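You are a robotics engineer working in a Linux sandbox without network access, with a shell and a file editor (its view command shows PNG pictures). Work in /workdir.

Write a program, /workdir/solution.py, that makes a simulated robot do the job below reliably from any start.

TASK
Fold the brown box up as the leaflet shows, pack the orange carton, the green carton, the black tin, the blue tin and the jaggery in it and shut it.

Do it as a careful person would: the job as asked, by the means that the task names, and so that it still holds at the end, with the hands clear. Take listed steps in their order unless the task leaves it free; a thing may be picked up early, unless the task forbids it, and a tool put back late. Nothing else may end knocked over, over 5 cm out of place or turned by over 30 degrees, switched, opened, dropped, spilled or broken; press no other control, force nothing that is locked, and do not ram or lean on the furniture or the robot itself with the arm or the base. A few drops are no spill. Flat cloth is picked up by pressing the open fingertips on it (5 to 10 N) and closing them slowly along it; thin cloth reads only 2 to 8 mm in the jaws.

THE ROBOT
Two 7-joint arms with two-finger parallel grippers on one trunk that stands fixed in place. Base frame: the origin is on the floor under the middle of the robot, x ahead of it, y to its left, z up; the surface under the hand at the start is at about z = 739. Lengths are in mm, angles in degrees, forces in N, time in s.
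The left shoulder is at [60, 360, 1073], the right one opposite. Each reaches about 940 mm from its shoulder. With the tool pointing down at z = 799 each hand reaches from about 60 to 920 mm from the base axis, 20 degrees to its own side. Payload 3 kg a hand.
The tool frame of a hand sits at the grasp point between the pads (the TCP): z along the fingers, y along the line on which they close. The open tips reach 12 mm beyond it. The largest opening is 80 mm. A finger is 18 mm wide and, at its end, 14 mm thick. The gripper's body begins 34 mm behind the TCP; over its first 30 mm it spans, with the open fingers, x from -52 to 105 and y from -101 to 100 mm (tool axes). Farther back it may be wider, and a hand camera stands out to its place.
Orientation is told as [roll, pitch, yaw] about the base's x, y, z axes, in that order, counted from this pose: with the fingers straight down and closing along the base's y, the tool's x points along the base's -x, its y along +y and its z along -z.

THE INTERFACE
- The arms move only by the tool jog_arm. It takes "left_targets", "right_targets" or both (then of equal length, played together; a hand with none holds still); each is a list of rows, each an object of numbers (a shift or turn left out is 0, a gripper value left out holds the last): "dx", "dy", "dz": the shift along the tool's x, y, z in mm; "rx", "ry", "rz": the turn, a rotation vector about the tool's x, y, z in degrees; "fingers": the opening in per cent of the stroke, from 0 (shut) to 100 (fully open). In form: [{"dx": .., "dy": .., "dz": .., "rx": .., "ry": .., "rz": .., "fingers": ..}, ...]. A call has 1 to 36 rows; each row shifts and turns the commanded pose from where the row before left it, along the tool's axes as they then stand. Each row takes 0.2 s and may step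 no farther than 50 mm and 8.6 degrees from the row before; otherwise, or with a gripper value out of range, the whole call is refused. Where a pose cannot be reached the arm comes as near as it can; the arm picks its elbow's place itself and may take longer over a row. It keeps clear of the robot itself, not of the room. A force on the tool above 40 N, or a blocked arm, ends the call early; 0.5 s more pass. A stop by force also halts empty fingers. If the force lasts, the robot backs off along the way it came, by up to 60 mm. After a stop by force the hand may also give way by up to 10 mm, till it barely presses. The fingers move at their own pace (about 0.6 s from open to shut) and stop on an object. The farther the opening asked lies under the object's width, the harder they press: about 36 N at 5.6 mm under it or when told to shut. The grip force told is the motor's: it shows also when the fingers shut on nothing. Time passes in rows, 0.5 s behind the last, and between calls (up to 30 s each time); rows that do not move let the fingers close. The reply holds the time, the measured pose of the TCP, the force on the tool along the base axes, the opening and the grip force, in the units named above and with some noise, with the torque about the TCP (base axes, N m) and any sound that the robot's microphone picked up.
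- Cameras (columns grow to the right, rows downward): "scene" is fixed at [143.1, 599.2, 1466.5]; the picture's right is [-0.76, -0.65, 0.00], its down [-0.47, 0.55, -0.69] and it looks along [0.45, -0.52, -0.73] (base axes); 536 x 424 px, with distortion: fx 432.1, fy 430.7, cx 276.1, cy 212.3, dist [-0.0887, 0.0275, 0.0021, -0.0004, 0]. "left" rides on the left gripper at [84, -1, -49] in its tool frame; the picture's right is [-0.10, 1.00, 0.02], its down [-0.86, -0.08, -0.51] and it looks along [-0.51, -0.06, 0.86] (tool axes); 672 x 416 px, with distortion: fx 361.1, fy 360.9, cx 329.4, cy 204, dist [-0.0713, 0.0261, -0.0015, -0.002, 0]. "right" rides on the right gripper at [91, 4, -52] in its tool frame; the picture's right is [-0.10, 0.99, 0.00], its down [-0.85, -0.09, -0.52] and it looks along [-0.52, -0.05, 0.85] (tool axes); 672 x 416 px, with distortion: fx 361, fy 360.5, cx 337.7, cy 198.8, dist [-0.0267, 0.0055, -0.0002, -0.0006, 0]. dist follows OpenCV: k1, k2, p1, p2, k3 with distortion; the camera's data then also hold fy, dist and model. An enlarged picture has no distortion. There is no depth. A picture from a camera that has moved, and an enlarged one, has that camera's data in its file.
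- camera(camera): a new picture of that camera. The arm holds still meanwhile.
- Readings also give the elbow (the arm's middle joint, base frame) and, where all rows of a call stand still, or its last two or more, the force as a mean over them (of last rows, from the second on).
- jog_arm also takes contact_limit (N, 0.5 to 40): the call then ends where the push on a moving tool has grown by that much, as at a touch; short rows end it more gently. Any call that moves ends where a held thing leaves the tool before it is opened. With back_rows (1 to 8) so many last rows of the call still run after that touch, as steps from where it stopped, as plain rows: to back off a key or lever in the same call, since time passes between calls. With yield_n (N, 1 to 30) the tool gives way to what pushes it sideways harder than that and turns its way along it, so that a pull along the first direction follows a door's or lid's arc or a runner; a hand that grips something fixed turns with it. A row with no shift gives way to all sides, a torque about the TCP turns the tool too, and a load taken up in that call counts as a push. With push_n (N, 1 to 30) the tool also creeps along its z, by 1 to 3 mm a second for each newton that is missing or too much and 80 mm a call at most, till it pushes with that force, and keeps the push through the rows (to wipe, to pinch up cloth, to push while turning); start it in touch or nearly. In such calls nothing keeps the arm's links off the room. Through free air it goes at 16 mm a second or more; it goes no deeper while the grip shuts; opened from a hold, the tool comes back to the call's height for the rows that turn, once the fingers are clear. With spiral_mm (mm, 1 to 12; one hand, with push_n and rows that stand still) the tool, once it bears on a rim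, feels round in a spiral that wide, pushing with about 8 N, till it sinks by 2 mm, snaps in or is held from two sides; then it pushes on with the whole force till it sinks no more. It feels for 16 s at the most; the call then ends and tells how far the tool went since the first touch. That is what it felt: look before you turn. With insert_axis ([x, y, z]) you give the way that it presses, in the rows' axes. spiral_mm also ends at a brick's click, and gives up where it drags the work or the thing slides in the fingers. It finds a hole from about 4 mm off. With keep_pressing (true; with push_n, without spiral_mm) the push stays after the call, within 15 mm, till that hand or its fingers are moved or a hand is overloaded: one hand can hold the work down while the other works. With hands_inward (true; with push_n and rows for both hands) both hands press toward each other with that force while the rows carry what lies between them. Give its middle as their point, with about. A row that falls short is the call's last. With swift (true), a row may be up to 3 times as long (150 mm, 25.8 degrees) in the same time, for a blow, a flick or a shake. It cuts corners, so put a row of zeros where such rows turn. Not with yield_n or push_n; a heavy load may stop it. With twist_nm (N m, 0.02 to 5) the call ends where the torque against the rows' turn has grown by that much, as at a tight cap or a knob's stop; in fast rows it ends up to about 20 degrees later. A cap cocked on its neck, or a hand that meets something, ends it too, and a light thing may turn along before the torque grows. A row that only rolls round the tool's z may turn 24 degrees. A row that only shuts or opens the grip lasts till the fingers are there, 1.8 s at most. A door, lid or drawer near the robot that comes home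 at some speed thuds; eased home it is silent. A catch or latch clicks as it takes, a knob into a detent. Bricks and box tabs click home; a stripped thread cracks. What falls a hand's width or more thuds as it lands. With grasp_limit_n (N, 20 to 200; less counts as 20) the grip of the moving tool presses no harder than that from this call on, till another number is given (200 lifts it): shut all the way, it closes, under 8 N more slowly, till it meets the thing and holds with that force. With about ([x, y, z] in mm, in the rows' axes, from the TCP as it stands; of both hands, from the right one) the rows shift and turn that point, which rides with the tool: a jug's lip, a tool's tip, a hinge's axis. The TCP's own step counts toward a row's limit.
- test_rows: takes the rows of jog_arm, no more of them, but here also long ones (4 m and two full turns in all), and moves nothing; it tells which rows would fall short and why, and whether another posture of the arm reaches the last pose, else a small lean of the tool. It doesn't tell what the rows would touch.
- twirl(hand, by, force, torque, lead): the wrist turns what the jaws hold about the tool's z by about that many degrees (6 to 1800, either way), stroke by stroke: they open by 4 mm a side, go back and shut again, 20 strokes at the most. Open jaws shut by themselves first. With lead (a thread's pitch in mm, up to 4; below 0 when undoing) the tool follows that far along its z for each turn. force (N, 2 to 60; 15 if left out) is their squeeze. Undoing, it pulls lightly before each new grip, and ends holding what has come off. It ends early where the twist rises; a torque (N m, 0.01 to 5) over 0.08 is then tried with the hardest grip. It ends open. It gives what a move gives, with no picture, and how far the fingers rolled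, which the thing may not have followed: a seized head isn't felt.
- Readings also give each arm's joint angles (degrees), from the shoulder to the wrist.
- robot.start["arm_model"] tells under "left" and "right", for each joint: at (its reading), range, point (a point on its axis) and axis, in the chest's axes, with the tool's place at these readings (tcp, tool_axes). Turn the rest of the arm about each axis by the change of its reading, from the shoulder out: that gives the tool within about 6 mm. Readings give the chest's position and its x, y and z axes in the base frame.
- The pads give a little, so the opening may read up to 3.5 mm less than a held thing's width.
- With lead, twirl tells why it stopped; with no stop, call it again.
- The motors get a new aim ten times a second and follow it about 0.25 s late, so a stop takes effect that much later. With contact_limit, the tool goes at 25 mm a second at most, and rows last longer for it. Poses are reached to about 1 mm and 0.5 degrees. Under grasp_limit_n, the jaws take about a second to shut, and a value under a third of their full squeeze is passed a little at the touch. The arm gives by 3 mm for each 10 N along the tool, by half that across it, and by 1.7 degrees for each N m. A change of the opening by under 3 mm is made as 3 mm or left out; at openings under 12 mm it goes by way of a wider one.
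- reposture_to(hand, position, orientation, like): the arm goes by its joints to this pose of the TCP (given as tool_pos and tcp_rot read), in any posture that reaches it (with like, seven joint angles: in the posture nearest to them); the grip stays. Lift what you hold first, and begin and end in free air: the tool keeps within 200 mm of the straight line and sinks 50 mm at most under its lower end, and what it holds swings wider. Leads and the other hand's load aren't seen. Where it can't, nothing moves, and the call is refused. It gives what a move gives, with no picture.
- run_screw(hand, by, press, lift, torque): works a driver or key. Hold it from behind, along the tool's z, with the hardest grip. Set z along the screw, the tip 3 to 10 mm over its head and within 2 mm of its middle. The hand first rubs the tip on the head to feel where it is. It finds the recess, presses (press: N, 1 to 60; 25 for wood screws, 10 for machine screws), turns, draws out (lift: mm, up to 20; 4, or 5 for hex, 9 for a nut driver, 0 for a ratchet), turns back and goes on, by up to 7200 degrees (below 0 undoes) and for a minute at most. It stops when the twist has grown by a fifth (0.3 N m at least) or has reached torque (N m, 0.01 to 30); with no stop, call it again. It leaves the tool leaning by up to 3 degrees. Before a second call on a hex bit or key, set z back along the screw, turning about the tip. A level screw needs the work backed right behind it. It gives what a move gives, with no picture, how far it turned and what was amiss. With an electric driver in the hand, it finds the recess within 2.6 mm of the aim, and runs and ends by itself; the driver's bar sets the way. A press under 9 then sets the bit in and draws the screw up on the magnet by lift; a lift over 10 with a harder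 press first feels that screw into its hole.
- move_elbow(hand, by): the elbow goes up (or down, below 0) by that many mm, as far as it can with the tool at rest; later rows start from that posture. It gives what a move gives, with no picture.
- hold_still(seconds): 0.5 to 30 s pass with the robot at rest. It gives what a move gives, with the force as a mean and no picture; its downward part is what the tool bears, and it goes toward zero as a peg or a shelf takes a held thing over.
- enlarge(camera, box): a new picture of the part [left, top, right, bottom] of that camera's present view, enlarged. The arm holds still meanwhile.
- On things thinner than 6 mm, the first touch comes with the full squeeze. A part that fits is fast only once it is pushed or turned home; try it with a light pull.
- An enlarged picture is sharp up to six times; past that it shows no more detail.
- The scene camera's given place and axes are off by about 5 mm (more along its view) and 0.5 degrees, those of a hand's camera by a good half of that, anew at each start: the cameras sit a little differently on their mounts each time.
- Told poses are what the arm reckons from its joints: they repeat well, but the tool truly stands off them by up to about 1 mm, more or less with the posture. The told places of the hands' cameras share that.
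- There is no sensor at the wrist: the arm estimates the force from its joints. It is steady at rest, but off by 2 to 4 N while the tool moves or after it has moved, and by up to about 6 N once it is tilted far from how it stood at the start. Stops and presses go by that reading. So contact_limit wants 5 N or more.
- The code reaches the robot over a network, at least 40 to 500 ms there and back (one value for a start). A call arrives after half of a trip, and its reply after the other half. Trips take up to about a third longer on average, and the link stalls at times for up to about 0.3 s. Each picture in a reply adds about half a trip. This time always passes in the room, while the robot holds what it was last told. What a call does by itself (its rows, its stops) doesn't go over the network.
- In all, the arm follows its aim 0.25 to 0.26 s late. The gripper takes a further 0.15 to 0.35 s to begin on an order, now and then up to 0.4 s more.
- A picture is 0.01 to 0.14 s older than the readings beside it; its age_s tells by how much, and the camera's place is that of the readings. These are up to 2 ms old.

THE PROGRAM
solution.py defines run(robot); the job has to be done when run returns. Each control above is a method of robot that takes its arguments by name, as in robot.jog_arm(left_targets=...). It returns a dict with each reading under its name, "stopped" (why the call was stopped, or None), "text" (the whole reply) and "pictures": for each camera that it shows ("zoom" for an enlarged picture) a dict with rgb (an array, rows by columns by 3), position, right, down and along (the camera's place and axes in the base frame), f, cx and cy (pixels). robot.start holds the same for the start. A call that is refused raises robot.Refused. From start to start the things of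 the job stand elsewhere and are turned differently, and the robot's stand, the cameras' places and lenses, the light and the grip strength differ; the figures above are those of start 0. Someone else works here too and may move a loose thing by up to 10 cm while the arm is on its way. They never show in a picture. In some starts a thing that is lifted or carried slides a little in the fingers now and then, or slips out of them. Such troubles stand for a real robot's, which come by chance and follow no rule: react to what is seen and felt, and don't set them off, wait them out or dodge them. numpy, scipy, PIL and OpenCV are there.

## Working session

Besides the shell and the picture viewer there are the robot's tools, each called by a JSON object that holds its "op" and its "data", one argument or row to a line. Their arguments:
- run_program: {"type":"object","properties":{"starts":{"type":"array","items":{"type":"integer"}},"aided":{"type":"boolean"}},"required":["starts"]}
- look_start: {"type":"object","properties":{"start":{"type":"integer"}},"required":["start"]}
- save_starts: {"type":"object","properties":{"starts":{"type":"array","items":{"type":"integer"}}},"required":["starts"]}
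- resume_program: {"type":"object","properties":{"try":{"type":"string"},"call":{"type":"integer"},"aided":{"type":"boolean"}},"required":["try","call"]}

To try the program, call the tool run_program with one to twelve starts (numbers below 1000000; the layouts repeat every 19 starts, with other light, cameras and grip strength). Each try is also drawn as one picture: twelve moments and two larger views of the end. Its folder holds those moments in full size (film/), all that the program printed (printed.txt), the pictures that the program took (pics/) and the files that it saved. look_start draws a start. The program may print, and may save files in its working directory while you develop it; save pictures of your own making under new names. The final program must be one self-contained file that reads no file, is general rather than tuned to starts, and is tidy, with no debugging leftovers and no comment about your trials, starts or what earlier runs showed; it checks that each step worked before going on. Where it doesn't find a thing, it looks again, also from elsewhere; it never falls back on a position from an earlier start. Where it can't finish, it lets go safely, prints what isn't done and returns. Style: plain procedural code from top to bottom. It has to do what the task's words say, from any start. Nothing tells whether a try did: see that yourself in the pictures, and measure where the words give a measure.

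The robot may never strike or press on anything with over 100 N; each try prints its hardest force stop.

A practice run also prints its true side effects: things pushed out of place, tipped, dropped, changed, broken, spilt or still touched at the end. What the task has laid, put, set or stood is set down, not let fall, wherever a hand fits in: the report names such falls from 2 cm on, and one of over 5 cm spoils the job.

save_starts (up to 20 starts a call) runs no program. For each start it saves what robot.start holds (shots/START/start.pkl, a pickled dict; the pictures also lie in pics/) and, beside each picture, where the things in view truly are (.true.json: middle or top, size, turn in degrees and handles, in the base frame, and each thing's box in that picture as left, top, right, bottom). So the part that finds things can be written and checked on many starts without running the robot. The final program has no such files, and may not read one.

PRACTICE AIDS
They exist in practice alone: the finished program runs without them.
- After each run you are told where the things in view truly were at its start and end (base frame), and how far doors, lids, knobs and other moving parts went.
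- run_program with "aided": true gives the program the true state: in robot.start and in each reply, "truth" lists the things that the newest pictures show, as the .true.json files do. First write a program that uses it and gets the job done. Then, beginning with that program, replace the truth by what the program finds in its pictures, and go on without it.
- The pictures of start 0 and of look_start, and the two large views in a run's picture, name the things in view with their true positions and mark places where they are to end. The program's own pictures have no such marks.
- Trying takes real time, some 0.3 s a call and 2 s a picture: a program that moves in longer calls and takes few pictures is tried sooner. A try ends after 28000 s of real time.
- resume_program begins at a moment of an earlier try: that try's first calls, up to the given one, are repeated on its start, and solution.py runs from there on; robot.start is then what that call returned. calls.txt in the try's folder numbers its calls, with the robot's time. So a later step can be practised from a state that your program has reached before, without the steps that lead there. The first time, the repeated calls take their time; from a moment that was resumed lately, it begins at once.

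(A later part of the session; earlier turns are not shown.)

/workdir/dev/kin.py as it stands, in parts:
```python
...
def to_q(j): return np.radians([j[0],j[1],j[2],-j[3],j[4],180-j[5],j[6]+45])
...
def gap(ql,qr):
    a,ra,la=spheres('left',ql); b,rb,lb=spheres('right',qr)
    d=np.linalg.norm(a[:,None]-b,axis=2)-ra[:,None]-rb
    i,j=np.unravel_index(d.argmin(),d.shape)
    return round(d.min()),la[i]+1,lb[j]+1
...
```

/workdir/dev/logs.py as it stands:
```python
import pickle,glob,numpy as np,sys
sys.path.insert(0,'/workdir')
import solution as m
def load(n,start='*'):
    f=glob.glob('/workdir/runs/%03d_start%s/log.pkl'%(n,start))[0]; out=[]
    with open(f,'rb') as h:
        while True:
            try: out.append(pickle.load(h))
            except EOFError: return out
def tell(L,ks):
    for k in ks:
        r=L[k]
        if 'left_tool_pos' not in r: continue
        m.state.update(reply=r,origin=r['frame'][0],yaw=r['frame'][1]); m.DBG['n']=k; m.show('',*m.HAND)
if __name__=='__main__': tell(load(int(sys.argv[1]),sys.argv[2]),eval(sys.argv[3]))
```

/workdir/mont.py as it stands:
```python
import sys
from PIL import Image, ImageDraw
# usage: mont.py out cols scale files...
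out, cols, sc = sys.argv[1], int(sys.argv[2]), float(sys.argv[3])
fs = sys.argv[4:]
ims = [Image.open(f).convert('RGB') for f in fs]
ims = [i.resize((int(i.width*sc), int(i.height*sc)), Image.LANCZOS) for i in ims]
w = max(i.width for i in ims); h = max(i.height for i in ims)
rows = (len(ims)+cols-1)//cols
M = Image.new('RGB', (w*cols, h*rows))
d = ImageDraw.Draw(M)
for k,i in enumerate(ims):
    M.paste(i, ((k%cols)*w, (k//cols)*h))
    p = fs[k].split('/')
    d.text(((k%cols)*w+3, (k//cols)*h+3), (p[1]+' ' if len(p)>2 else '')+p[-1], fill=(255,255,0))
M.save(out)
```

{"op": "run_program", "data": {
  "starts": [9,17,13,5],
  "aided": true
}}

```text
start 9: the program ran to its end; ended at 372 s after 181 calls; force stops 0; side effects: none; picture: runs/074_start9/film.png
truly, at the start (base frame, mm): brown box middle [524.0, 251.0, 750.0], turned 5.0 degrees; orange carton middle [645.0, -177.0, 766.0], turned 151.0 degrees; brown box inside top [524.0, 253.0, 752.0], turned 5.0 degrees; green carton middle [691.0, -114.0, 766.0], turned -116.0 degrees; black tin middle [635.0, -76.0, 767.0], turned 71.0 degrees; blue tin middle [574.0, -144.0, 767.0], turned -73.0 degrees; jaggery middle [549.0, -18.0, 767.0], turned -88.0 degrees; brown box right side middle [641.0, 261.0, 750.0], turned to 0.0 degrees (shut 90.0, open 0.0); brown box right front ear middle [649.0, 156.0, 750.0], turned to -0.0 degrees (shut 90.0, open 0.0); brown box front wall middle [533.0, 147.0, 750.0], turned to -0.0 degrees (shut 90.0, open 0.0); brown box wall top middle [535.0, 119.0, 750.0], turned to -0.0 degrees (shut 90.0, open 0.0); remedy leaflet middle [868.0, 293.0, 881.0], turned -76.0 degrees; brown box right back ear middle [632.0, 364.0, 750.0], turned to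 0.0 degrees (shut 90.0, open 0.0); brown box inner wall middle [537.0, 91.0, 750.0], turned to -0.0 degrees (shut 90.0, open 0.0); remedy board middle [619.0, -98.0, 753.0], turned -130.0 degrees; brown box back wall middle [516.0, 355.0, 750.0], turned to -0.0 degrees (shut 90.0, open 0.0)
truly, at the end (base frame, mm): brown box middle [437.0, 189.0, 750.0], turned -74.0 degrees; orange carton middle [645.0, -177.0, 766.0], turned 151.0 degrees; brown box inside top [438.0, 190.0, 752.0], turned -74.0 degrees; green carton middle [691.0, -114.0, 766.0], turned -116.0 degrees; black tin middle [635.0, -76.0, 767.0], turned 71.0 degrees; blue tin middle [574.0, -144.0, 767.0], turned -73.0 degrees; jaggery middle [549.0, -18.0, 767.0], turned -88.0 degrees; brown box right back ear middle [562.0, 116.0, 776.0], turned to -31.1 degrees (shut 90.0, open 0.0); brown box left back ear middle [501.0, 319.0, 776.0], turned to -35.9 degrees (shut 90.0, open 0.0); brown box right side middle [462.0, 102.0, 775.0], turned to 91.3 degrees (shut 90.0, open 0.0); brown box left side middle [411.0, 276.0, 775.0], turned to 92.7 degrees (shut 90.0, open 0.0); brown box right front ear middle [369.0, 59.0, 776.0], turned to -31.1 degrees (shut 90.0, open 0.0); brown box left front ear middle [311.0, 264.0, 776.0], turned to -35.3 degrees (shut 90.0, open 0.0); brown box back wall middle [537.0, 218.0, 750.0], turned to -0.0 degrees (shut 90.0, open 0.0); brown box right lid wing middle [665.0, 145.0, 751.0], turned to 1.3 degrees (shut 90.0, open 0.0); brown box left lid wing middle [605.0, 349.0, 750.0], turned to -0.0 degrees (shut 90.0, open 0.0)
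truly, parts that move: brown box right side turns from 90 (shut) to 0 (open) degrees: 0 at the start, 0 to 154.6 on the way, 91.3 at the end; brown box right front ear turns from 90 (shut) to 0 (open) degrees: -0 at the start, -58.4 to -0 on the way, -31.1 at the end; brown box front wall turns from 90 (shut) to 0 (open) degrees: -0 at the start, -0 to 2.3 on the way, 0.1 at the end; brown box wall top turns from 90 (shut) to 0 (open) degrees: -0 at the start, -0 to -0 on the way, -0 at the end; brown box right back ear turns from 90 (shut) to 0 (open) degrees: 0 at the start, -58.4 to 0.2 on the way, -31.1 at the end; brown box inner wall turns from 90 (shut) to 0 (open) degrees: -0 at the start, -0 to -0 on the way, -0 at the end; brown box back wall turns from 90 (shut) to 0 (open) degrees: -0 at the start, -0 to 13.8 on the way, -0 at the end; brown box left back ear turns from 90 (shut) to 0 (open) degrees: 0 at the start, -65.2 to 0.3 on the way, -35.9 at the end
23 t44 box 486,244,-24 m0.98 err -1,-0,-0,0
32 t67 box 435,190,-74 m0.96 err -0,-0,-0,0
43 t86 box 434,190,-74 m0.95 err -1,-0,-0,0
63 t133 box 435,189,-74 m0.95 err -1,-0,-0,-0 RS=11
82 t172 box 435,189,-74 m0.95 err -1,-0,-0,0 RS=16 LS=16
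101 t215 box 435,189,-74 m0.93 err -1,0,-0,0 RS=90 RFE=-31 RBE=-32
120 t263 box 436,189,-74 m0.89 err -1,-0,-0,0 LS=91 LFE=-36 LBE=-36
  125 !! right hand out of reac .. row 8: the arm would meet the other arm; short by 21.0 mm and 1.0 degrees)
  retry: a pose is out of reach
126 trouble: l(-102.7,200.5,17.2)F(-1,-3,16)g75.2 r(-127.9,-93.3,78.4)F(0,-1,-0)g0.0 box(0,1,2)y-0t0 LBE=-36 LS=93 LFE=-35 RW=1 RBE=-31 RS=91 RFE=-31
140 t299 box 436,189,-74 m0.89 err -1,-0,-0,0 LS=91 LFE=-36
  145 !! right hand out of reac .. row 8: the arm would meet the other arm; short by 23.0 mm and 1.0 degrees)
  retry: a pose is out of reach
146 trouble: l(-102.6,200.5,17.1)F(-0,-4,14)g74.5 r(-125.4,-94.0,79.1)F(0,0,-1)g0.0
160 t333 box 436,189,-74 m0.89 err -1,0,-0,0 LS=91 LFE=-36
  165 !! right hand out of reac .. row 8: the arm would meet the other arm; short by 23.0 mm and 1.0 degrees)
  retry: a pose is out of reach
166 trouble: l(-102.6,200.2,17.0)F(-1,-4,15)g75.1 r(-125.7,-93.5,79.6)F(1,-0,-1)g0.0
180 t369 box 436,189,-74 m0.89 err -1,0,-0,0 LS=91 LFE=-36
Not done: folding, packing, shutting (the left front ear will not stay in place).

start 17: the program ran to its end; ended at 1053 s after 520 calls; force stops 2, the hardest at 45 N; side effects: remedy box on the floor; remedy ginger on the floor; remedy tulsi on the floor; remedy jaggery on the floor; picture: runs/074_start17/film.png
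truly, at the start (base frame, mm): brown box middle [589.0, 204.0, 746.0], turned -102.0 degrees; orange carton middle [617.0, -193.0, 762.0], turned -96.0 degrees; brown box inside top [591.0, 204.0, 747.0], turned -102.0 degrees; green carton middle [539.0, -198.0, 762.0], turned -75.0 degrees; black tin middle [533.0, -90.0, 763.0], turned -23.0 degrees; blue tin middle [625.0, -89.0, 763.0], turned 32.0 degrees; jaggery middle [556.0, -31.0, 763.0], turned 14.0 degrees; brown box right front ear middle [462.0, 112.0, 746.0], turned to -0.0 degrees (shut 90.0, open 0.0); brown box front wall middle [487.0, 226.0, 746.0], turned to -0.0 degrees (shut 90.0, open 0.0); remedy board middle [567.0, -115.0, 748.0], turned -173.0 degrees; brown box wall top middle [460.0, 232.0, 746.0], turned to -0.0 degrees (shut 90.0, open 0.0); brown box right side middle [565.0, 90.0, 746.0], turned to 0.0 degrees (shut 90.0, open 0.0); brown box inner wall middle [432.0, 238.0, 746.0], turned to -0.0 degrees (shut 90.0, open 0.0); brown box left front ear middle [511.0, 340.0, 746.0], turned to -0.0 degrees (shut 90.0, open 0.0); brown box right back ear middle [667.0, 69.0, 746.0], turned to 0.0 degrees (shut 90.0, open 0.0); brown box back wall middle [691.0, 183.0, 746.0], turned to -0.0 degrees (shut 90.0, open 0.0)
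truly, at the end (base frame, mm): orange carton middle [286.0, 290.0, 14.0], turned 104.0 degrees; green carton middle [228.0, 208.0, 25.0], turned -119.0 degrees; jaggery middle [210.0, 245.0, 15.0], turned 171.0 degrees; remedy board middle [567.0, -115.0, 748.0], turned -173.0 degrees
truly, parts that move: brown box right front ear turns from 90 (shut) to 0 (open) degrees: -0 at the start, -59.8 to 153.8 on the way, 89.6 at the end; brown box front wall turns from 90 (shut) to 0 (open) degrees: -0 at the start, -0 to 90.6 on the way, 89.5 at the end; brown box wall top turns from 90 (shut) to 0 (open) degrees: -0 at the start, -0 to 98.3 on the way, 83 at the end; brown box right side turns from 90 (shut) to 0 (open) degrees: 0 at the start, 0 to 155 on the way, 90.5 at the end; brown box inner wall turns from 90 (shut) to 0 (open) degrees: -0 at the start, -0 to 109.3 on the way, 96.1 at the end; brown box left front ear turns from 90 (shut) to 0 (open) degrees: -0 at the start, -60.2 to 155 on the way, 90 at the end; brown box right back ear turns from 90 (shut) to 0 (open) degrees: 0 at the start, -59.7 to 159 on the way, 94.3 at the end; brown box back wall turns from 90 (shut) to 0 (open) degrees: -0 at the start, -2.2 to 91.1 on the way, 86.9 at the end
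 0,1,-0,-1 FW=87 WT=120/83 IW=91/96
215 t451 box 536,210,-86 m0.83 err 1,1,-0,-1 RBE=95
236 t497 box 536,210,-86 m0.83 err 1,1,-0,0 LBE=95
288 t645 box 531,207,-86 m0.81 err 1,0,-0,0 BW=41 LW=80 RW=94 FL=48
  retry: the left wing is not between the fingers
300 trouble: l(-121.8,165.6,124.4)F(2,-2,0)g0.0 r(91.6,-46.7,28.3)F(-2,1,-1)g2.8 box(0,-1,2)y-0t0 LFE=90 IW=96 RFE=90 WT=83 FW=90 RS=90 LS=92 RBE=94 LBE=94 RW=95 BW=40 LW=87 FL=49
314 t704 box 530,208,-86 m0.76 err -0,1,-0,0 FW=99/90 BW=40 LW=86 RW=94 FL=48
 323 blu (303,75) m0.70 e2,0,-1; 325 blu (303,74) m0.80 e1,0,1; 337 blu (-32,-39) m0.75 e1,-1,-1; 344 blu (-56,-39) m0.76 e2,0,-1
 346 bla (297,-19) m0.73 e0,0,1; 348 bla (297,-19) m0.66 e0,0,1; 360 bla (33,-37) m0.69 e1,0,-2; 367 bla (57,-37) m0.60 e1,0,-2
 369 ora (404,57) m0.67 e0,2,-0; 371 ora (406,57) m0.74 e0,0,-0; 383 ora (-33,33) m0.88 e0,1,-1; 390 ora (-59,34) m0.69 e0,2,-2
 392 gre (405,-21) m0.67 e0,0,-0; 394 gre (404,-22) m0.86 e-1,1,-1; 406 gre (32,35) m0.60 e2,0,-0; 413 gre (56,35) m0.55 e1,0,-0
 415 jag (240,8) m0.74 e0,0,0; 417 jag (240,8) m0.92 e0,0,1; 429 jag (-2,0) m0.46 e1,-0,-1;436 t883 box 530,209,-86 m0.75 err 1,1,-0,0 FW=99/90 BW=40 LID=-1
  459 STOP in row 3 (right hand): the force on the tool passed its limit at 44
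  retry: stopped in row 3 (right hand): the force on the tool passed its limit at 44 N (the reading
460 trouble: l(-14.7,92.9,49.3)F(2,0,1)g70.1 r(6.3,-38.1,134.7)F(1,2,5)g43.1 box(0,-35,2)y1t0 LS=88 LBE=95 BW=87 LW=79 LID=42 FL=89
  462 STOP in row 4 (right hand): the held thing left the tool; the commanded 
475 t962 box 495,207,-85 m0.74 err 1,1,-0,-1 FW=98/90 BW=47 FL=53 LID=22
  498 STOP in row 4 (right hand): the force on the tool passed its limit at 45
  retry: stopped in row 4 (right hand): the force on the tool passed its limit at 45 N (the reading
499 trouble: l(-15.0,92.8,49.6)F(1,-0,0)g70.1 r(5.8,-32.2,135.9)F(1,2,8)g42.2 box(-0,-29,2)y6t0 LS=89 LBE=94 BW=88 LID=40 FL=99
  500 !! right hand out of reac .. row 1: the arm can't take that pose from this posture; short by 0.0 mm and 3.0 degrees)
  501 heard: thud, thud, thud
  502 heard: thud
513 t1038 box 383,275,-100 m0.39 err -42,177,740,10 LS=100/89 LBE=88/94 FW=100/90 BW=83/87 LW=90/79 FL=84/89 LID=0/39
516 t1043 box 525,94,-99 m0.30 err 100,-4,740,11 FW=97/90 BW=100/87 FL=67/89 LID=86/39
519 t1048 box 376,230,-99 m0.31 err -49,132,740,11 LS=97/89 RBE=86/94 LBE=88/94 FW=103/90 BW=63/87 FL=91 LID=91/39
Not done: shutting (the box is not to be made out).

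start 13: the program ran to its end; ended at 798 s after 354 calls; force stops 0; side effects: remedy box on the floor; picture: runs/074_start13/film.png
truly, at the start (base frame, mm): brown box middle [606.0, 252.0, 733.0], turned 56.0 degrees; orange carton middle [835.0, -233.0, 750.0], turned 84.0 degrees; brown box inside top [604.0, 253.0, 735.0], turned 56.0 degrees; green carton middle [713.0, -264.0, 750.0], turned 114.0 degrees; black tin middle [813.0, -124.0, 750.0], turned 73.0 degrees; blue tin middle [703.0, -188.0, 750.0], turned 149.0 degrees; jaggery middle [738.0, -74.0, 750.0], turned 44.0 degrees; brown box front wall middle [692.0, 194.0, 733.0], turned to -0.0 degrees (shut 90.0, open 0.0); brown box wall top middle [716.0, 178.0, 733.0], turned to -0.0 degrees (shut 90.0, open 0.0); brown box inner wall middle [739.0, 163.0, 733.0], turned to 0.0 degrees (shut 90.0, open 0.0); brown box left front ear middle [628.0, 97.0, 733.0], turned to -0.0 degrees (shut 90.0, open 0.0); brown box left side middle [540.0, 156.0, 733.0], turned to 0.0 degrees (shut 90.0, open 0.0); brown box right front ear middle [758.0, 290.0, 733.0], turned to -0.0 degrees (shut 90.0, open 0.0); brown box right side middle [671.0, 349.0, 733.0], turned to -0.0 degrees (shut 90.0, open 0.0); brown box back wall middle [519.0, 311.0, 733.0], turned to -0.0 degrees (shut 90.0, open 0.0); brown box left back ear middle [454.0, 214.0, 733.0], turned to 0.0 degrees (shut 90.0, open 0.0)
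truly, at the end (base frame, mm): brown box middle [-130.0, 654.0, 34.0], turned 141.0 degrees; orange carton middle [835.0, -233.0, 750.0], turned 84.0 degrees; brown box inside top [-131.0, 652.0, 34.0], turned 141.0 degrees; green carton middle [713.0, -264.0, 750.0], turned 114.0 degrees; black tin middle [813.0, -124.0, 750.0], turned 73.0 degrees; blue tin middle [703.0, -188.0, 750.0], turned 149.0 degrees; jaggery middle [738.0, -74.0, 750.0], turned 44.0 degrees; remedy board middle [753.0, -170.0, 736.0], turned -163.0 degrees
truly, parts that move: brown box front wall turns from 90 (shut) to 0 (open) degrees: -0 at the start, -0 to 90.6 on the way, 89.5 at the end; brown box wall top turns from 90 (shut) to 0 (open) degrees: -0 at the start, -0 to 98.3 on the way, 82.7 at the end; brown box inner wall turns from 90 (shut) to 0 (open) degrees: 0 at the start, 0 to 109.1 on the way, 96.5 at the end; brown box left front ear turns from 90 (shut) to 0 (open) degrees: -0 at the start, -57.7 to 154.1 on the way, 89.6 at the end; brown box left side turns from 90 (shut) to 0 (open) degrees: 0 at the start, 0 to 154.4 on the way, 90.9 at the end; brown box right front ear turns from 90 (shut) to 0 (open) degrees: -0 at the start, -45.8 to 153.8 on the way, 89.6 at the end; brown box right side turns from 90 (shut) to 0 (open) degrees: -0 at the start, -0 to 151.1 on the way, 88.8 at the end; brown box back wall turns from 90 (shut) to 0 (open) degrees: -0 at the start, -2.2 to 74.7 on the way, 49.7 at the end
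 of reac .. row 1: the arm is stretched; short by 4.0 mm and 4.0 degrees)
  314 !! right hand out of reac .. row 1: the arm is stretched; short by 8.0 mm and 7.0 degrees)
  315 !! right hand out of reac .. row 1: the arm is stretched; short by 5.0 mm and 6.0 degrees)
  316 !! right hand out of reac .. row 1: the arm is stretched; short by 5.0 mm and 6.0 degrees)
  317 !! right hand out of reac .. row 1: the arm is stretched; short by 5.0 mm and 6.0 degrees)
  318 !! right hand out of reac .. row 1: the arm is stretched; short by 6.0 mm and 6.0 degrees)
  319 !! right hand out of reac .. row 1: the arm is stretched; short by 6.0 mm and 5.0 degrees)
  320 !! right hand out of reac .. row 1: the arm is stretched; short by 7.0 mm and 5.0 degrees)
  321 !! right hand out of reac .. row 1: the arm is stretched; short by 6.0 mm and 5.0 degrees)
  322 !! right hand out of reac .. row 1: the arm is stretched; short by 7.0 mm and 5.0 degrees)
  323 !! right hand out of reac .. row 1: the arm is stretched; short by 7.0 mm and 5.0 degrees)
  324 !! right hand out of reac .. row 1: the arm is stretched; short by 7.0 mm and 5.0 degrees)
  325 !! right hand out of reac .. row 1: the arm is stretched; short by 8.0 mm and 5.0 degrees)
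  326 !! right hand out of reac .. row 1: the arm is stretched; short by 7.0 mm and 5.0 degrees)
  327 !! right hand out of reac .. row 1: the arm is stretched; short by 8.0 mm and 4.0 degrees)
  328 !! right hand out of reac .. row 1: the arm is stretched; short by 8.0 mm and 4.0 degrees)
  329 !! right hand out of reac .. row 1: the arm is stretched; short by 8.0 mm and 4.0 degrees)
  330 !! right hand out of reac .. row 1: the arm is stretched; short by 9.0 mm and 4.0 degrees)
  331 !! right hand out of reac .. row 1: the arm is stretched; short by 9.0 mm and 4.0 degrees)
  332 !! right hand out of reac .. row 1: the arm is stretched; short by 17.0 mm and 8.0 degrees)
  retry: a pose is out of reach
333 trouble: l(-56.3,174.0,114.0)F(2,-3,3)g15.1 r(34.9,193.5,176.5)F(-1,3,-1)g2.9 box(-8,-12,3)y-2t1 LID=4 LW=171 BW=44 FL=57 LBE=93 RW=37 RBE=93 LS=91 LFE=90 RS=89 FW=90 RFE=90 WT=83 IW=96
  343 heard: thud, thud
347 t779 box 453,184,-45 m0.23 err 583,-470,699,-186 BW=72/50 LW=89/102 RW=36 FL=18/51
350 t784 box 575,216,-82 m0.14 err 705,-438,699,-223 BW=131/50 LW=35/102 RW=39 FL=14/51
353 t791 box 477,152,-85 m0.12 err 607,-502,699,-226 BW=135/50 LW=20/102 RW=45/37 FL=40/51
Not done: folding, packing, shutting (the box is not to be made out).

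start 5: the program crashed; ended at 324 s after 179 calls; force stops 0; side effects: remedy box left dust is still touched; picture: runs/074_start5/film.png
truly, at the start (base frame, mm): brown box middle [405.0, 227.0, 744.0], turned -55.0 degrees; orange carton middle [591.0, -13.0, 761.0], turned -137.0 degrees; brown box inside top [406.0, 228.0, 745.0], turned -55.0 degrees; green carton middle [488.0, 5.0, 761.0], turned -163.0 degrees; black tin middle [492.0, -72.0, 761.0], turned 141.0 degrees; blue tin middle [605.0, -114.0, 761.0], turned -65.0 degrees; jaggery middle [570.0, -170.0, 761.0], turned 2.0 degrees; brown box back wall middle [490.0, 287.0, 744.0], turned to -0.0 degrees (shut 90.0, open 0.0); brown box lid middle [570.0, 345.0, 744.0], turned to 0.0 degrees (shut 90.0, open 0.0); brown box left back ear middle [422.0, 382.0, 744.0], turned to 0.0 degrees (shut 90.0, open 0.0); brown box left lid wing middle [511.0, 433.0, 744.0], turned to 0.0 degrees (shut 90.0, open 0.0); brown box right back ear middle [557.0, 192.0, 744.0], turned to 0.0 degrees (shut 90.0, open 0.0); remedy board middle [552.0, -88.0, 747.0], turned 2.0 degrees; brown box left side middle [337.0, 322.0, 744.0], turned to 0.0 degrees (shut 90.0, open 0.0); brown box right lid wing middle [634.0, 260.0, 744.0], turned to 0.0 degrees (shut 90.0, open 0.0); brown box right side middle [472.0, 132.0, 744.0], turned to 0.0 degrees (shut 90.0, open 0.0)
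truly, at the end (base frame, mm): brown box middle [449.0, 219.0, 744.0], turned -73.0 degrees; orange carton middle [591.0, -13.0, 761.0], turned -137.0 degrees; brown box inside top [450.0, 219.0, 745.0], turned -73.0 degrees; green carton middle [488.0, 5.0, 761.0], turned -163.0 degrees; black tin middle [492.0, -72.0, 761.0], turned 141.0 degrees; blue tin middle [605.0, -114.0, 761.0], turned -65.0 degrees; jaggery middle [570.0, -170.0, 761.0], turned 2.0 degrees; brown box left lid wing middle [616.0, 380.0, 744.0], turned to -0.0 degrees (shut 90.0, open 0.0); brown box left back ear middle [514.0, 349.0, 769.0], turned to -31.8 degrees (shut 90.0, open 0.0); brown box lid middle [643.0, 277.0, 744.0], turned to 0.0 degrees (shut 90.0, open 0.0); brown box left front ear middle [322.0, 292.0, 769.0], turned to -31.8 degrees (shut 90.0, open 0.0); brown box back wall middle [549.0, 249.0, 744.0], turned to -0.0 degrees (shut 90.0, open 0.0); brown box lid flap middle [734.0, 304.0, 744.0], turned to 0.0 degrees (shut 90.0, open 0.0); brown box left side middle [423.0, 306.0, 769.0], turned to 91.5 degrees (shut 90.0, open 0.0); brown box front wall middle [349.0, 189.0, 744.0], turned to 0.1 degrees (shut 90.0, open 0.0); brown box wall top middle [322.0, 181.0, 744.0], turned to -0.0 degrees (shut 90.0, open 0.0)
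truly, parts that move: brown box back wall turns from 90 (shut) to 0 (open) degrees: -0 at the start, -0.1 to 13.9 on the way, -0 at the end; brown box lid turns from 90 (shut) to 0 (open) degrees: 0 at the start, 0 to 0 on the way, 0 at the end; brown box left back ear turns from 90 (shut) to 0 (open) degrees: 0 at the start, -59.1 to 0.1 on the way, -31.8 at the end; brown box left lid wing turns from 90 (shut) to 0 (open) degrees: 0 at the start, 0 to 1.4 on the way, -0 at the end; brown box right back ear turns from 90 (shut) to 0 (open) degrees: 0 at the start, -56.8 to 0.2 on the way, -30 at the end; brown box left side turns from 90 (shut) to 0 (open) degrees: 0 at the start, 0 to 154.8 on the way, 91.5 at the end; brown box right lid wing turns from 90 (shut) to 0 (open) degrees: 0 at the start, 0 to 1.4 on the way, 1.3 at the end; brown box right side turns from 90 (shut) to 0 (open) degrees: 0 at the start, 0 to 154.1 on the way, 91.1 at the end
 (most recent call last):
  File "solution.py", line 1203, in achieve
    action(*arguments)
    ~~~~~~^^^^^^^^^^^^
  File "solution.py", line 805, in fold_ear
    reach(hand, push(-55), 74)
    ~~~~~^^^^^^^^^^^^^^^^^^^^^
  File "solution.py", line 240, in reach
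    move(s, [raised(with_opening(aim(s), None), height), raised(pose, height)])
    ~~~~^^^^^^^^^^^^^^^^^^^^^^^^^^^^^^^^^^^^^^^^^^^^^^^^^^^^^^^^^^^^^^^^^^^^^^^
  File "solution.py", line 214, in move
    return move_hands({s: way}, **options)
  File "solution.py", line 195, in move_hands
    require(float(distance) < 15 and float(angle) < 8, 'a pose is out of reach')
    ~~~~~~~^^^^^^^^^^^^^^^^^^^^^^^^^^^^^^^^^^^^^^^^^^^^^^^^^^^^^^^^^^^^^^^^^^^^^
  File "solution.py", line 129, in require
    raise RuntimeError(trouble)
RuntimeError: a pose is out of reach

During handling of the above exception, another exception occurred:

Traceback (most recent call last):
  File "solution.py", line 1240, in run
    stages[name]()
    ~~~~~~~~~~~~^^
  File "solution.py", line 1220, in fold_box
    achieve({HAND[s] + ' side': (70, 84, 105), HAND[s] + ' front ear': (78, 92, 110)}, fold_ear, s, -1)
    ~~~~~~~^^^^^^^^^^^^^^^^^^^^^^^^^^^^^^^^^^^^^^^^^^^^^^^^^^^^^^^^^^^^^^^^^^^^^^^^^^^^^^^^^^^^^^^^^^^^
  File "solution.py", line 1206, in achieve
    let_go()
    ~~~~~~^^
  File "solution.py", line 1195, in let_go
    move(s, (place - 90 * axes[:, 2], axes, None), step=12)
    ~~~~^^^^^^^^^^^^^^^^^^^^^^^^^^^^^^^^^^^^^^^^^^^^^^^^^^^
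  File "solution.py", line 214, in move
    return move_hands({s: way}, **options)
  File "solution.py", line 210, in move_hands
    raise RuntimeError('a move keeps being cut short')
RuntimeError: a move keeps being cut short

During handling of the above exception, another exception occurred:

Traceback (most recent call last):
  File "solution.py", line 1245, in run
    let_go()
    ~~~~~~^^
  File "solution.py", line 1195, in let_go
    move(s, (place - 90 * axes[:, 2], axes, None), step=12)
    ~~~~^^^^^^^^^^^^^^^^^^^^^^^^^^^^^^^^^^^^^^^^^^^^^^^^^^^
  File "solution.py", line 214, in move
    return move_hands({s: way}, **options)
  File "solution.py", line 210, in move_hands
    raise RuntimeError('a move keeps being cut short')
RuntimeError: a move keeps being cut short
```

```bash
cd /workdir; for s in 17 13 5; do echo "== $s"; grep -v '^ [0-9]* [a-z][a-z][a-z] (' runs/074_start$s/printed.txt | awk '/!!/{c++; if(c>2){last=$0; next}} !/!!/{if(c>2)print "   ..." c, last; c=0} {print}' | cut -c1-150 | sed 's/hand out of reac ..//' | head -$([ $s = 13 ] && echo 44 || echo 17); done
```

```text
== 17
23 t42 box 533,206,-85 m0.94 err 1,1,-0,0
34 t62 box 533,206,-85 m0.91 err 1,1,-0,0
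54 t104 box 533,205,-85 m0.90 err 0,0,-0,0 RS=12
73 t140 box 533,206,-85 m0.91 err 0,1,-0,0 RS=17 LS=18
92 t180 box 534,207,-85 m0.88 err 0,1,-0,0 RS=91 RFE=-32 RBE=-32
111 t221 box 536,207,-85 m0.85 err 1,1,-0,0 LS=91 LFE=-32 LBE=-33
132 t267 box 536,208,-85 m0.85 err 1,1,-0,0 LS=85 LFE=91
152 t310 box 536,209,-85 m0.85 err 0,1,-0,0 RS=83 RFE=91
166 t338 box 536,210,-85 m0.84 err 1,1,-0,0 FW=16
  181 heard: click, click
195 t405 box 535,210,-86 m0.82 err 0,1,-0,-1 FW=87 WT=120/83 IW=91/96
215 t451 box 536,210,-86 m0.83 err 1,1,-0,-1 RBE=95
236 t497 box 536,210,-86 m0.83 err 1,1,-0,0 LBE=95
288 t645 box 531,207,-86 m0.81 err 1,0,-0,0 BW=41 LW=80 RW=94 FL=48
  retry: the left wing is not between the fingers
300 trouble: l(-121.8,165.6,124.4)F(2,-2,0)g0.0 r(91.6,-46.7,28.3)F(-2,1,-1)g2.8 box(0,-1,2)y-0t0 LFE=90 IW=96 RFE=90 WT=83 FW=90 RS=90 LS=92 RBE=94 L
314 t704 box 530,208,-86 m0.76 err -0,1,-0,0 FW=99/90 BW=40 LW=86 RW=94 FL=48
== 13
23 t48 box 603,268,19 m0.98 err 0,0,0,0
32 t69 box 610,281,-2 m0.98 err 1,0,0,-0
41 t89 box 628,253,-20 m0.97 err 1,0,0,0
50 t114 box 576,243,-55 m0.92 err 0,0,0,0
59 t138 box 563,214,-86 m0.95 err 1,1,0,0
70 t156 box 563,214,-86 m0.97 err 1,1,0,0
90 t201 box 563,213,-86 m0.97 err -0,1,0,0 RS=12
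109 t240 box 564,213,-85 m0.97 err 1,1,0,1 RS=17 LS=17
128 t284 box 565,214,-85 m0.92 err 1,1,0,-0 RS=89 RFE=-22 RBE=-23
147 t326 box 566,214,-85 m0.86 err 1,1,0,-0 LS=91 LFE=-30 LBE=-31
168 t373 box 566,215,-85 m0.88 err 1,1,0,-0 LS=85 LFE=92
188 t417 box 567,215,-85 m0.89 err 1,0,0,-0 RS=81 RFE=91
202 t444 box 566,216,-85 m0.87 err 1,1,0,-0 FW=20
  217 heard: click, click
231 t512 box 565,216,-85 m0.89 err 1,1,0,1 FW=88 WT=87/83 IW=76/96
251 t559 box 566,216,-85 m0.89 err 2,1,0,1 RBE=95
272 t607 box 565,216,-85 m0.88 err 1,1,0,1 LBE=95
  289 !! right  row 17: joint 7 at its end (1 is at the shoulder); short by 2.0 mm and 4.0 degrees)
  291 !! right  row 1: joint 7 at its end (1 is at the shoulder); short by 5.0 mm and 6.0 degrees)
   ...25   332 !! right  row 1: the arm is stretched; short by 17.0 mm and 8.0 degrees)
  retry: a pose is out of reach
333 trouble: l(-56.3,174.0,114.0)F(2,-3,3)g15.1 r(34.9,193.5,176.5)F(-1,3,-1)g2.9 box(-8,-12,3)y-2t1 LID=4 LW=171 BW=44 FL=57 LBE=93 RW=37 RBE=93 LS=9
  343 heard: thud, thud
347 t779 box 453,184,-45 m0.23 err 583,-470,699,-186 BW=72/50 LW=89/102 RW=36 FL=18/51
350 t784 box 575,216,-82 m0.14 err 705,-438,699,-223 BW=131/50 LW=35/102 RW=39 FL=14/51
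353 t791 box 477,152,-85 m0.12 err 607,-502,699,-226 BW=135/50 LW=20/102 RW=45/37 FL=40/51
Not done: folding, packing, shutting (the box is not to be made out).
== 5
23 t47 box 443,220,-74 m0.97 err -2,1,-0,0
34 t66 box 443,220,-74 m0.93 err -2,1,-0,0
54 t114 box 443,220,-74 m0.94 err -4,1,-0,-0 RS=9/12
73 t156 box 444,219,-74 m0.94 err -4,0,-0,0 RS=15/18 LS=17
92 t201 box 446,220,-73 m0.89 err -2,1,-0,-0 RS=90 RFE=-30 RBE=-31
111 t245 box 446,220,-73 m0.85 err -3,1,-0,-0 LS=90 LFE=-33 LBE=-32
  116 !! right  row 8: the arm would meet the other arm; short by 37.0 mm and 2.0 degrees)
  retry: a pose is out of reach
117 trouble: l(-102.0,199.9,16.8)F(-1,-4,13)g74.6 r(-112.8,-96.4,82.1)F(1,-2,0)g0.0 box(2,2,2)y0t0 LBE=-32 RFE=-30 LS=92 RS=91 RBE=-30 RW=1 LFE=-32
  119 !! right  row 6: the arm would meet the other arm; short by 11.0 mm and 0.0 degrees)
  120 !! right  row 1: the arm would meet the other arm; short by 12.0 mm and 0.0 degrees)
   ...30   148 !! right  row 1: the arm would meet the other arm; short by 12.0 mm and 0.0 degrees)
Not done: folding, packing, shutting (a move keeps being cut short).
  150 !! right  row 1: the arm would meet the other arm; short by 11.0 mm and 0.0 degrees)
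  151 !! right  row 1: the arm would meet the other arm; short by 11.0 mm and 0.0 degrees)
   ...30   179 !! right  row 1: the arm would meet the other arm; short by 11.0 mm and 0.0 degrees)
Traceback (most recent call last):
```

```bash
cd /workdir && python dev/logs.py 74 17 "range(438,461)"; ls runs/074_start17/pics | grep zoom; cat dev/kin.py
```

```text
438 : l(-211.9,197.3,127.6)F(2,0,1)g0.0 r(-29.6,-111.8,110.2)F(2,2,-1)g70.1
439 : l(-212.0,197.2,127.7)F(1,0,1)g0.0 r(-30.6,-112.3,38.7)F(-2,2,-1)g70.1
440 : l(-212.1,197.2,127.6)F(1,-0,1)g0.0 r(-30.1,-93.2,38.7)F(-0,1,-3)g70.1
441 : l(-64.3,236.0,71.7)F(1,-1,2)g0.0 r(-30.2,-93.1,39.0)F(-1,1,-3)g70.1
442 : l(-66.3,6.1,156.7)F(-5,12,36)g0.0 r(-30.2,-94.5,38.9)F(-0,-2,-3)g70.1
443 : l(-65.9,5.4,154.8)F(-6,11,31)g0.0 r(-30.3,-94.6,39.0)F(-0,-2,-3)g70.1
444 : l(-65.6,5.0,154.6)F(-3,10,31)g0.0 r(-0.3,-142.2,178.6)F(-1,0,-1)g70.1
445 : l(-66.0,4.7,154.5)F(-1,10,28)g0.0 r(9.9,-31.5,200.3)F(-1,1,-1)g80.0
446 : l(-66.0,4.6,154.4)F(-2,10,27)g0.0 r(9.9,-31.4,171.0)F(-2,2,-1)g80.0
447 : l(-65.4,2.9,150.4)F(-2,5,17)g0.0 r(9.4,-29.6,160.8)F(-2,5,12)g79.7
448 : l(-241.6,12.5,153.9)F(2,-1,1)g0.0 r(9.5,-29.1,160.8)F(-1,6,12)g80.0
449 : l(-241.8,12.0,154.3)F(2,0,3)g0.0 r(8.8,-46.3,142.4)F(-2,11,21)g80.0
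450 : l(-239.5,6.4,170.1)F(1,1,0)g80.0 r(8.7,-46.3,142.4)F(-0,9,25)g80.0
451 : l(-240.2,7.2,169.7)F(0,2,-0)g80.0 r(8.5,-46.0,142.0)F(0,9,24)g80.0
452 : l(-239.9,6.8,170.0)F(1,0,0)g80.0 r(7.9,-37.3,137.0)F(4,1,24)g59.2
453 : l(-165.2,143.9,204.9)F(1,-0,1)g70.1 r(7.6,-37.5,137.1)F(3,-0,25)g59.2
454 : l(-15.2,123.6,129.5)F(1,2,0)g70.1 r(7.5,-37.3,137.1)F(-0,1,23)g59.2
455 : l(-15.0,124.1,49.9)F(3,1,2)g70.1 r(7.5,-37.0,137.1)F(2,0,25)g59.2
456 : l(-14.9,92.7,49.7)F(2,2,2)g70.1 r(7.4,-37.1,137.1)F(1,1,24)g59.2
457 : l(-14.5,92.4,49.8)F(2,2,2)g70.1 r(6.5,-39.5,130.9)F(6,-9,30)g49.3
458 : l(-14.7,92.9,49.3)F(2,0,1)g70.1 r(6.3,-38.1,134.7)F(1,2,5)g43.1
460 : l(-14.7,93.0,49.2)F(2,-1,0)g70.1 r(6.1,-38.0,135.1)F(1,2,1)g43.7
349_zoom.json
349_zoom.png
515_zoom.json
515_zoom.png
555_zoom.json
555_zoom.png
import numpy as np
from scipy.spatial.transform import Rotation as Rot
DHA=[0,0,0,82.5,-82.5,0,88]; DHD=[0,0,316,0,384,0,0]; AL=np.radians([0,-90,90,90,-90,90,90])
LO=np.radians([-164,-99,-164,-174,-164,1,-164]); HI=np.radians([164,99,164,-6,164,213,164])
MIR={'left':np.diag([1,-1,1.]),'right':np.eye(3)}
HOME=np.radians([0,0,0,-130,0,130,45])
def to_q(j): return np.radians([j[0],j[1],j[2],-j[3],j[4],180-j[5],j[6]+45])
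def to_j(q):
    q=np.degrees(q); return np.array([q[0],q[1],q[2],-q[3],q[4],180-q[5],q[6]-45])
def frames(q):
    T=np.eye(4); T[:3,3]=[60,-360,1073.]; out=[]
    for i in range(7):
        ca,sa,c,s=np.cos(AL[i]),np.sin(AL[i]),np.cos(q[i]),np.sin(q[i])
        T=T@np.array([[c,-s,0,DHA[i]],[s*ca,c*ca,-sa,-sa*DHD[i]],[s*sa,c*sa,ca,ca*DHD[i]],[0,0,0,1]]); out.append(T)
    c=np.sqrt(.5)
    out.append(T@np.array([[-c,-c,0,0],[c,-c,0,0],[0,0,1,207],[0,0,0,1]]))
    return out
def ik(h,q,p,R,it=40):
    p=MIR[h]@p; R=MIR[h]@R@MIR[h]; q=q.copy()
    for k in range(it):
        F=frames(q); E=F[7]
        e=np.r_[(p-E[:3,3])/300,Rot.from_matrix(R@E[:3,:3].T).as_rotvec()]
        if np.abs(e).max()<2e-4: break
        J=np.array([np.r_[np.cross(T[:3,2],E[:3,3]-T[:3,3])/300,T[:3,2]] for T in F[:7]]).T
        dq=J.T@np.linalg.solve(J@J.T+1e-3*np.eye(6),e)
        dq*=min(1,0.2/np.abs(dq).max())
        q=np.clip(q+dq,LO,HI)
    return q,np.linalg.norm(e[:3])*300+np.degrees(np.linalg.norm(e[3:]))
SPH=[(0,[0,-60,0],62),(0,[0,0,-130],58),(1,[0,0,60],62),(1,[0,-130,0],58),(2,[0,0,-70],56),(2,[82,55,0],58),(3,[0,0,55],58),(3,[-82,70,0],58),
(4,[0,0,-230],57),(4,[0,40,-180],48),(4,[0,75,-130],36),(4,[0,88,-80],36),(4,[0,92,-40],38),(4,[0,80,0],52),(4,[0,40,0],52),
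(5,[0,0,5],50),(5,[44,0,10],48),(5,[88,50,0],46),(5,[88,15,0],45),(5,[88,-20,0],45),(5,[88,-45,0],45),
(6,[0,0,68],45),(6,[0,0,90],45),(6,[40,40,80],30),(6,[52,52,84],24)]
HSPH=[([0,y,z],r) for y in (-80,-55,-28,0,28,55,80) for z,r in ((-54,22),(-80,25))]+[([-41,y,z],17) for y in (-12,12) for z in (-48,-64)]+[([90,0,-57],24),([50,0,-72],10),([0,0,0],16),([0,0,-20],18)]
def spheres(h,q):
    F=frames(q); L=SPH+[(7,c,r) for c,r in HSPH]
    return np.array([F[i][:3,:3]@c+F[i][:3,3] for i,c,r in L])@MIR[h],np.array([r for i,c,r in L]),[l[0] for l in L]
def gap(ql,qr):
    a,ra,la=spheres('left',ql); b,rb,lb=spheres('right',qr)
    d=np.linalg.norm(a[:,None]-b,axis=2)-ra[:,None]-rb
    i,j=np.unravel_index(d.argmin(),d.shape)
    return round(d.min()),la[i]+1,lb[j]+1
def solve(h,p,R):
    q=HOME
    DOWN=np.diag([-1.,1,-1])
    q,e=ik(h,q,p,DOWN)
    v=Rot.from_matrix(R@DOWN.T).as_rotvec()
    for t in np.linspace(0.1,1,10): q,e=ik(h,q,p,Rot.from_rotvec(v*t).as_matrix()@DOWN)
    return q,e
def near(h,p,R,like):
    """posture nearest to like (joint readings)"""
    q,e=solve(h,p,R); l=to_q(like)
    for k in range(25):
        F=frames(q); E=F[7]
        J=np.array([np.r_[np.cross(T[:3,2],E[:3,3]-T[:3,3])/300,T[:3,2]] for T in F[:7]]).T
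        n=np.linalg.svd(J)[2][-1]; s=np.clip(0.7*n@(l-q),-.2,.2)
        if abs(s)<3e-3: break
        q,e=ik(h,q+s*n,p,R)
    return q,e
```

```bash
cd /workdir && grep '!!' runs/074_start13/printed.txt | head -6 | cut -c1-6,32-130; python dev/logs.py 74 13 "range(285,314)" | cut -c1-110; echo; python dev/logs.py 74 17 "range(258,277)"| cut -c1-110; echo;  python dev/logs.py 69 0 "range(262,274)"| cut -c1-110
```

```text
  289  .. row 17: joint 7 at its end (1 is at the shoulder); short by 2.0 mm and 4.0 degrees)
  291  .. row 1: joint 7 at its end (1 is at the shoulder); short by 5.0 mm and 6.0 degrees)
  310  .. row 8: the arm is stretched; short by 3.0 mm and 5.0 degrees)
  311  .. row 1: the arm is stretched; short by 3.0 mm and 4.0 degrees)
  312  .. row 1: the arm is stretched; short by 4.0 mm and 4.0 degrees)
  313  .. row 1: the arm is stretched; short by 4.0 mm and 4.0 degrees)
285 : l(-121.9,165.8,124.5)F(1,-1,2)g2.8 r(231.7,106.9,162.2)F(-1,-0,-1)g59.9
286 : l(-121.8,165.8,124.6)F(1,-1,3)g2.8 r(122.3,166.0,124.7)F(0,0,-1)g59.9
287 : l(-121.9,165.8,124.5)F(1,-1,3)g2.8 r(121.9,165.8,124.5)F(0,0,-0)g2.1
288 : l(-101.7,139.8,142.8)F(-2,-0,2)g2.9 r(104.5,140.5,141.9)F(3,0,0)g2.2
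289 : l(-101.4,139.9,142.9)F(-2,-0,2)g2.9 r(104.2,140.3,142.1)F(3,-0,1)g2.2
290 : l(-101.1,139.9,143.0)F(-1,0,2)g2.8 r(104.5,139.4,142.0)F(3,-0,-0)g2.2
291 : l(-117.0,151.4,134.1)F(0,-1,2)g2.8 r(118.1,151.5,133.1)F(-0,-1,1)g2.1
292 : l(-116.9,151.5,133.5)F(2,-0,2)g2.8 r(118.0,151.7,133.1)F(-2,-0,0)g30.1
293 : l(-116.8,151.7,133.4)F(1,-0,1)g2.8 r(152.1,175.4,114.3)F(0,1,-2)g50.1
294 : l(-127.4,152.1,134.3)F(-14,-2,0)g2.9 r(65.9,161.8,124.8)F(15,2,-0)g16.1
295 : l(-127.3,152.2,134.3)F(-14,-2,-0)g2.9 r(66.0,161.7,124.8)F(15,2,-1)g16.1
296 : l(-116.9,151.8,133.8)F(1,-1,0)g2.8 r(89.1,150.1,132.3)F(1,2,-1)g44.9
297 : l(-117.1,151.7,133.7)F(1,-1,0)g2.8 r(212.5,155.4,128.2)F(0,-0,-0)g75.0
298 : l(-116.6,84.1,152.4)F(0,-0,1)g2.8 r(212.6,155.4,127.3)F(0,1,-1)g75.0
299 : l(-117.2,83.8,151.9)F(1,-1,1)g2.8 r(242.1,-61.1,165.5)F(1,2,-0)g79.9
300 : l(-117.1,83.6,152.1)F(1,-1,2)g2.8 r(235.5,-64.7,169.6)F(1,-1,1)g79.9
301 : l(-117.0,83.6,152.1)F(2,-1,3)g2.8 r(64.1,117.0,274.6)F(0,-1,0)g50.0
302 : l(-116.8,83.6,152.2)F(2,-1,3)g2.8 r(27.3,111.0,226.7)F(1,1,-0)g50.0
303 : l(-116.9,84.2,152.0)F(2,1,2)g2.8 r(27.2,109.9,226.8)F(-0,-1,0)g2.9
304 : l(-116.9,84.2,152.1)F(3,-1,3)g29.8 r(27.6,111.2,226.6)F(-1,1,-1)g2.8
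305 : l(-152.1,112.6,145.3)F(1,-2,2)g49.8 r(27.6,111.4,226.9)F(-1,1,0)g2.8
306 : l(-59.3,94.4,148.1)F(-4,-2,1)g15.0 r(29.8,112.1,227.0)F(4,2,-0)g2.8
307 : l(-59.6,175.1,114.2)F(-6,0,2)g15.3 r(29.7,190.0,168.3)F(5,-1,1)g2.9
308 : l(-59.6,175.3,113.9)F(-6,1,2)g15.1 r(29.7,190.2,168.0)F(5,-1,0)g2.9
309 : l(-58.7,174.4,114.1)F(-4,-1,3)g15.3 r(30.2,202.2,176.6)F(4,1,-0)g2.9
310 : l(-58.3,174.3,113.8)F(-4,-1,2)g15.3 r(31.1,202.0,176.3)F(4,1,-0)g2.8
311 : l(-57.6,174.1,114.3)F(-3,-3,4)g15.1 r(31.8,201.3,176.9)F(3,3,-1)g2.8
312 : l(-57.5,174.0,114.4)F(-2,-3,4)g15.1 r(31.8,200.9,177.2)F(2,3,0)g2.8
313 : l(-57.4,174.0,114.3)F(-2,-3,3)g15.1 r(32.0,200.9,177.0)F(2,3,0)g2.8

258 : l(-116.0,151.7,133.9)F(-1,0,1)g2.8 r(57.3,159.5,125.7)F(0,0,1)g15.5
259 : l(-115.8,151.8,133.7)F(-0,-0,0)g2.8 r(88.1,150.2,132.0)F(-2,1,-1)g45.6
260 : l(-115.7,151.8,133.7)F(0,0,-1)g2.8 r(212.1,152.6,130.0)F(-1,-1,1)g74.7
261 : l(-117.2,84.5,151.6)F(3,1,3)g2.8 r(211.7,152.7,130.2)F(-1,0,1)g74.7
262 : l(-117.3,84.0,151.6)F(2,1,0)g2.8 r(238.6,-32.2,168.5)F(-0,-0,2)g79.7
263 : l(-117.0,84.0,151.7)F(0,1,1)g2.8 r(238.0,-33.0,170.7)F(-1,2,-1)g79.7
264 : l(-116.9,83.6,151.9)F(0,-1,1)g2.8 r(65.4,117.2,274.6)F(-1,-1,-1)g49.6
265 : l(-117.0,83.8,151.7)F(1,1,0)g2.8 r(27.0,110.6,227.2)F(-1,2,1)g49.6
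266 : l(-117.0,83.5,151.7)F(2,-0,1)g2.8 r(27.3,111.2,227.2)F(-2,3,2)g2.8
267 : l(-117.0,83.5,151.7)F(2,1,1)g29.8 r(27.2,110.8,227.2)F(-2,2,1)g2.8
268 : l(-152.0,112.3,145.2)F(2,1,2)g49.9 r(27.4,110.2,227.0)F(-1,-0,0)g2.8
269 : l(-57.5,93.9,147.3)F(-3,-2,1)g14.9 r(29.2,111.7,227.7)F(1,2,0)g2.8
270 : l(-56.9,174.5,114.0)F(-0,1,3)g14.9 r(27.2,189.1,167.9)F(-1,1,-1)g2.8
271 : l(-56.6,174.6,114.0)F(-0,2,2)g14.9 r(27.6,189.3,167.7)F(-1,0,-1)g2.8
272 : l(-55.8,174.2,114.5)F(3,-2,4)g14.9 r(27.9,206.6,176.6)F(-2,1,-1)g2.8
273 : l(-88.3,166.2,122.9)F(3,-2,5)g45.6 r(28.7,207.6,176.6)F(-1,2,-2)g2.8
274 : l(-212.0,168.4,118.9)F(2,0,1)g75.6 r(28.7,206.7,177.1)F(-1,2,-2)g2.8
275 : l(-211.6,168.6,118.9)F(2,0,0)g75.6 r(28.6,206.8,177.0)F(-1,2,-2)g50.2
276 : l(-211.8,168.5,118.9)F(2,0,2)g75.6 r(138.2,104.3,217.6)F(-2,1,-0)g50.2

262 : l(-117.3,83.7,152.7)F(0,-4,1)g3.0 r(27.5,110.9,226.7)F(-0,-1,1)g50.0
263 : l(-117.3,83.4,152.7)F(0,-5,1)g3.0 r(27.5,111.1,227.1)F(-1,0,1)g3.0
264 : l(-117.3,83.4,151.5)F(-0,-4,1)g30.0 r(27.4,110.8,227.1)F(-0,-1,1)g3.0
265 : l(-152.5,112.9,144.9)F(-1,-4,3)g50.0 r(27.4,110.7,227.1)F(-0,-1,0)g3.0
266 : l(-57.5,93.8,147.5)F(-4,-5,3)g16.3 r(28.7,111.9,228.3)F(2,0,1)g3.0
267 : l(-57.9,174.6,114.0)F(-4,-4,2)g13.7 r(27.7,188.3,167.9)F(3,-4,3)g3.0
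268 : l(-58.1,174.7,114.1)F(-5,-4,2)g14.1 r(27.6,188.2,168.0)F(3,-4,3)g3.0
269 : l(-56.8,174.4,113.9)F(-2,-4,2)g13.7 r(27.1,208.5,177.7)F(0,-3,-0)g3.0
270 : l(-88.2,166.2,121.5)F(-1,-3,2)g46.6 r(27.1,208.9,177.5)F(-1,-2,-0)g3.0
271 : l(-211.4,168.7,119.2)F(-1,-3,1)g74.7 r(27.3,208.8,177.6)F(1,-2,0)g3.0
272 : l(-211.7,168.9,119.2)F(-1,-3,1)g74.7 r(27.0,208.7,177.6)F(1,-2,0)g49.6
273 : l(-211.8,169.0,119.1)F(-2,-3,1)g74.7 r(138.1,104.6,216.8)F(-1,0,-0)g49.6
```

```bash
cd /workdir && python - <<'EOF'
import sys; sys.path.insert(0,'dev')
from logs import *
from kin import *
for st,ks in ((9,(123,124,125)),(5,(114,115,116,119)),(13,(286,288,289,291,292,293,294))):
    L=load(74,st)
    for k in ks:
        r=L[k]; jl,jr=r['left_joint angles'],r['right_joint angles']; print(st,k,np.round(jl),np.round(jr),gap(to_q(jl),to_q(jr)))
EOF
python mont.py pics/a.png 3 0.8 runs/074_start17/pics/349_zoom.png runs/074_start17/pics/515_zoom.png runs/074_start13/pics/*zoom.png
```

```text
9 123 [-52.  46.  44. 126. -44.  23. -50.] [ -1.  20.  55. 136. -28.  36. -30.] (207, 5, 8)
9 124 [-52.  46.  44. 126. -44.  23. -50.] [ 45.  56.  36.  78. -40.  70. -16.] (26, 2, 5)Traceback (most recent call last):
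  File "<stdin>", line 7, in <module>
KeyError: 'left_joint angles'
```

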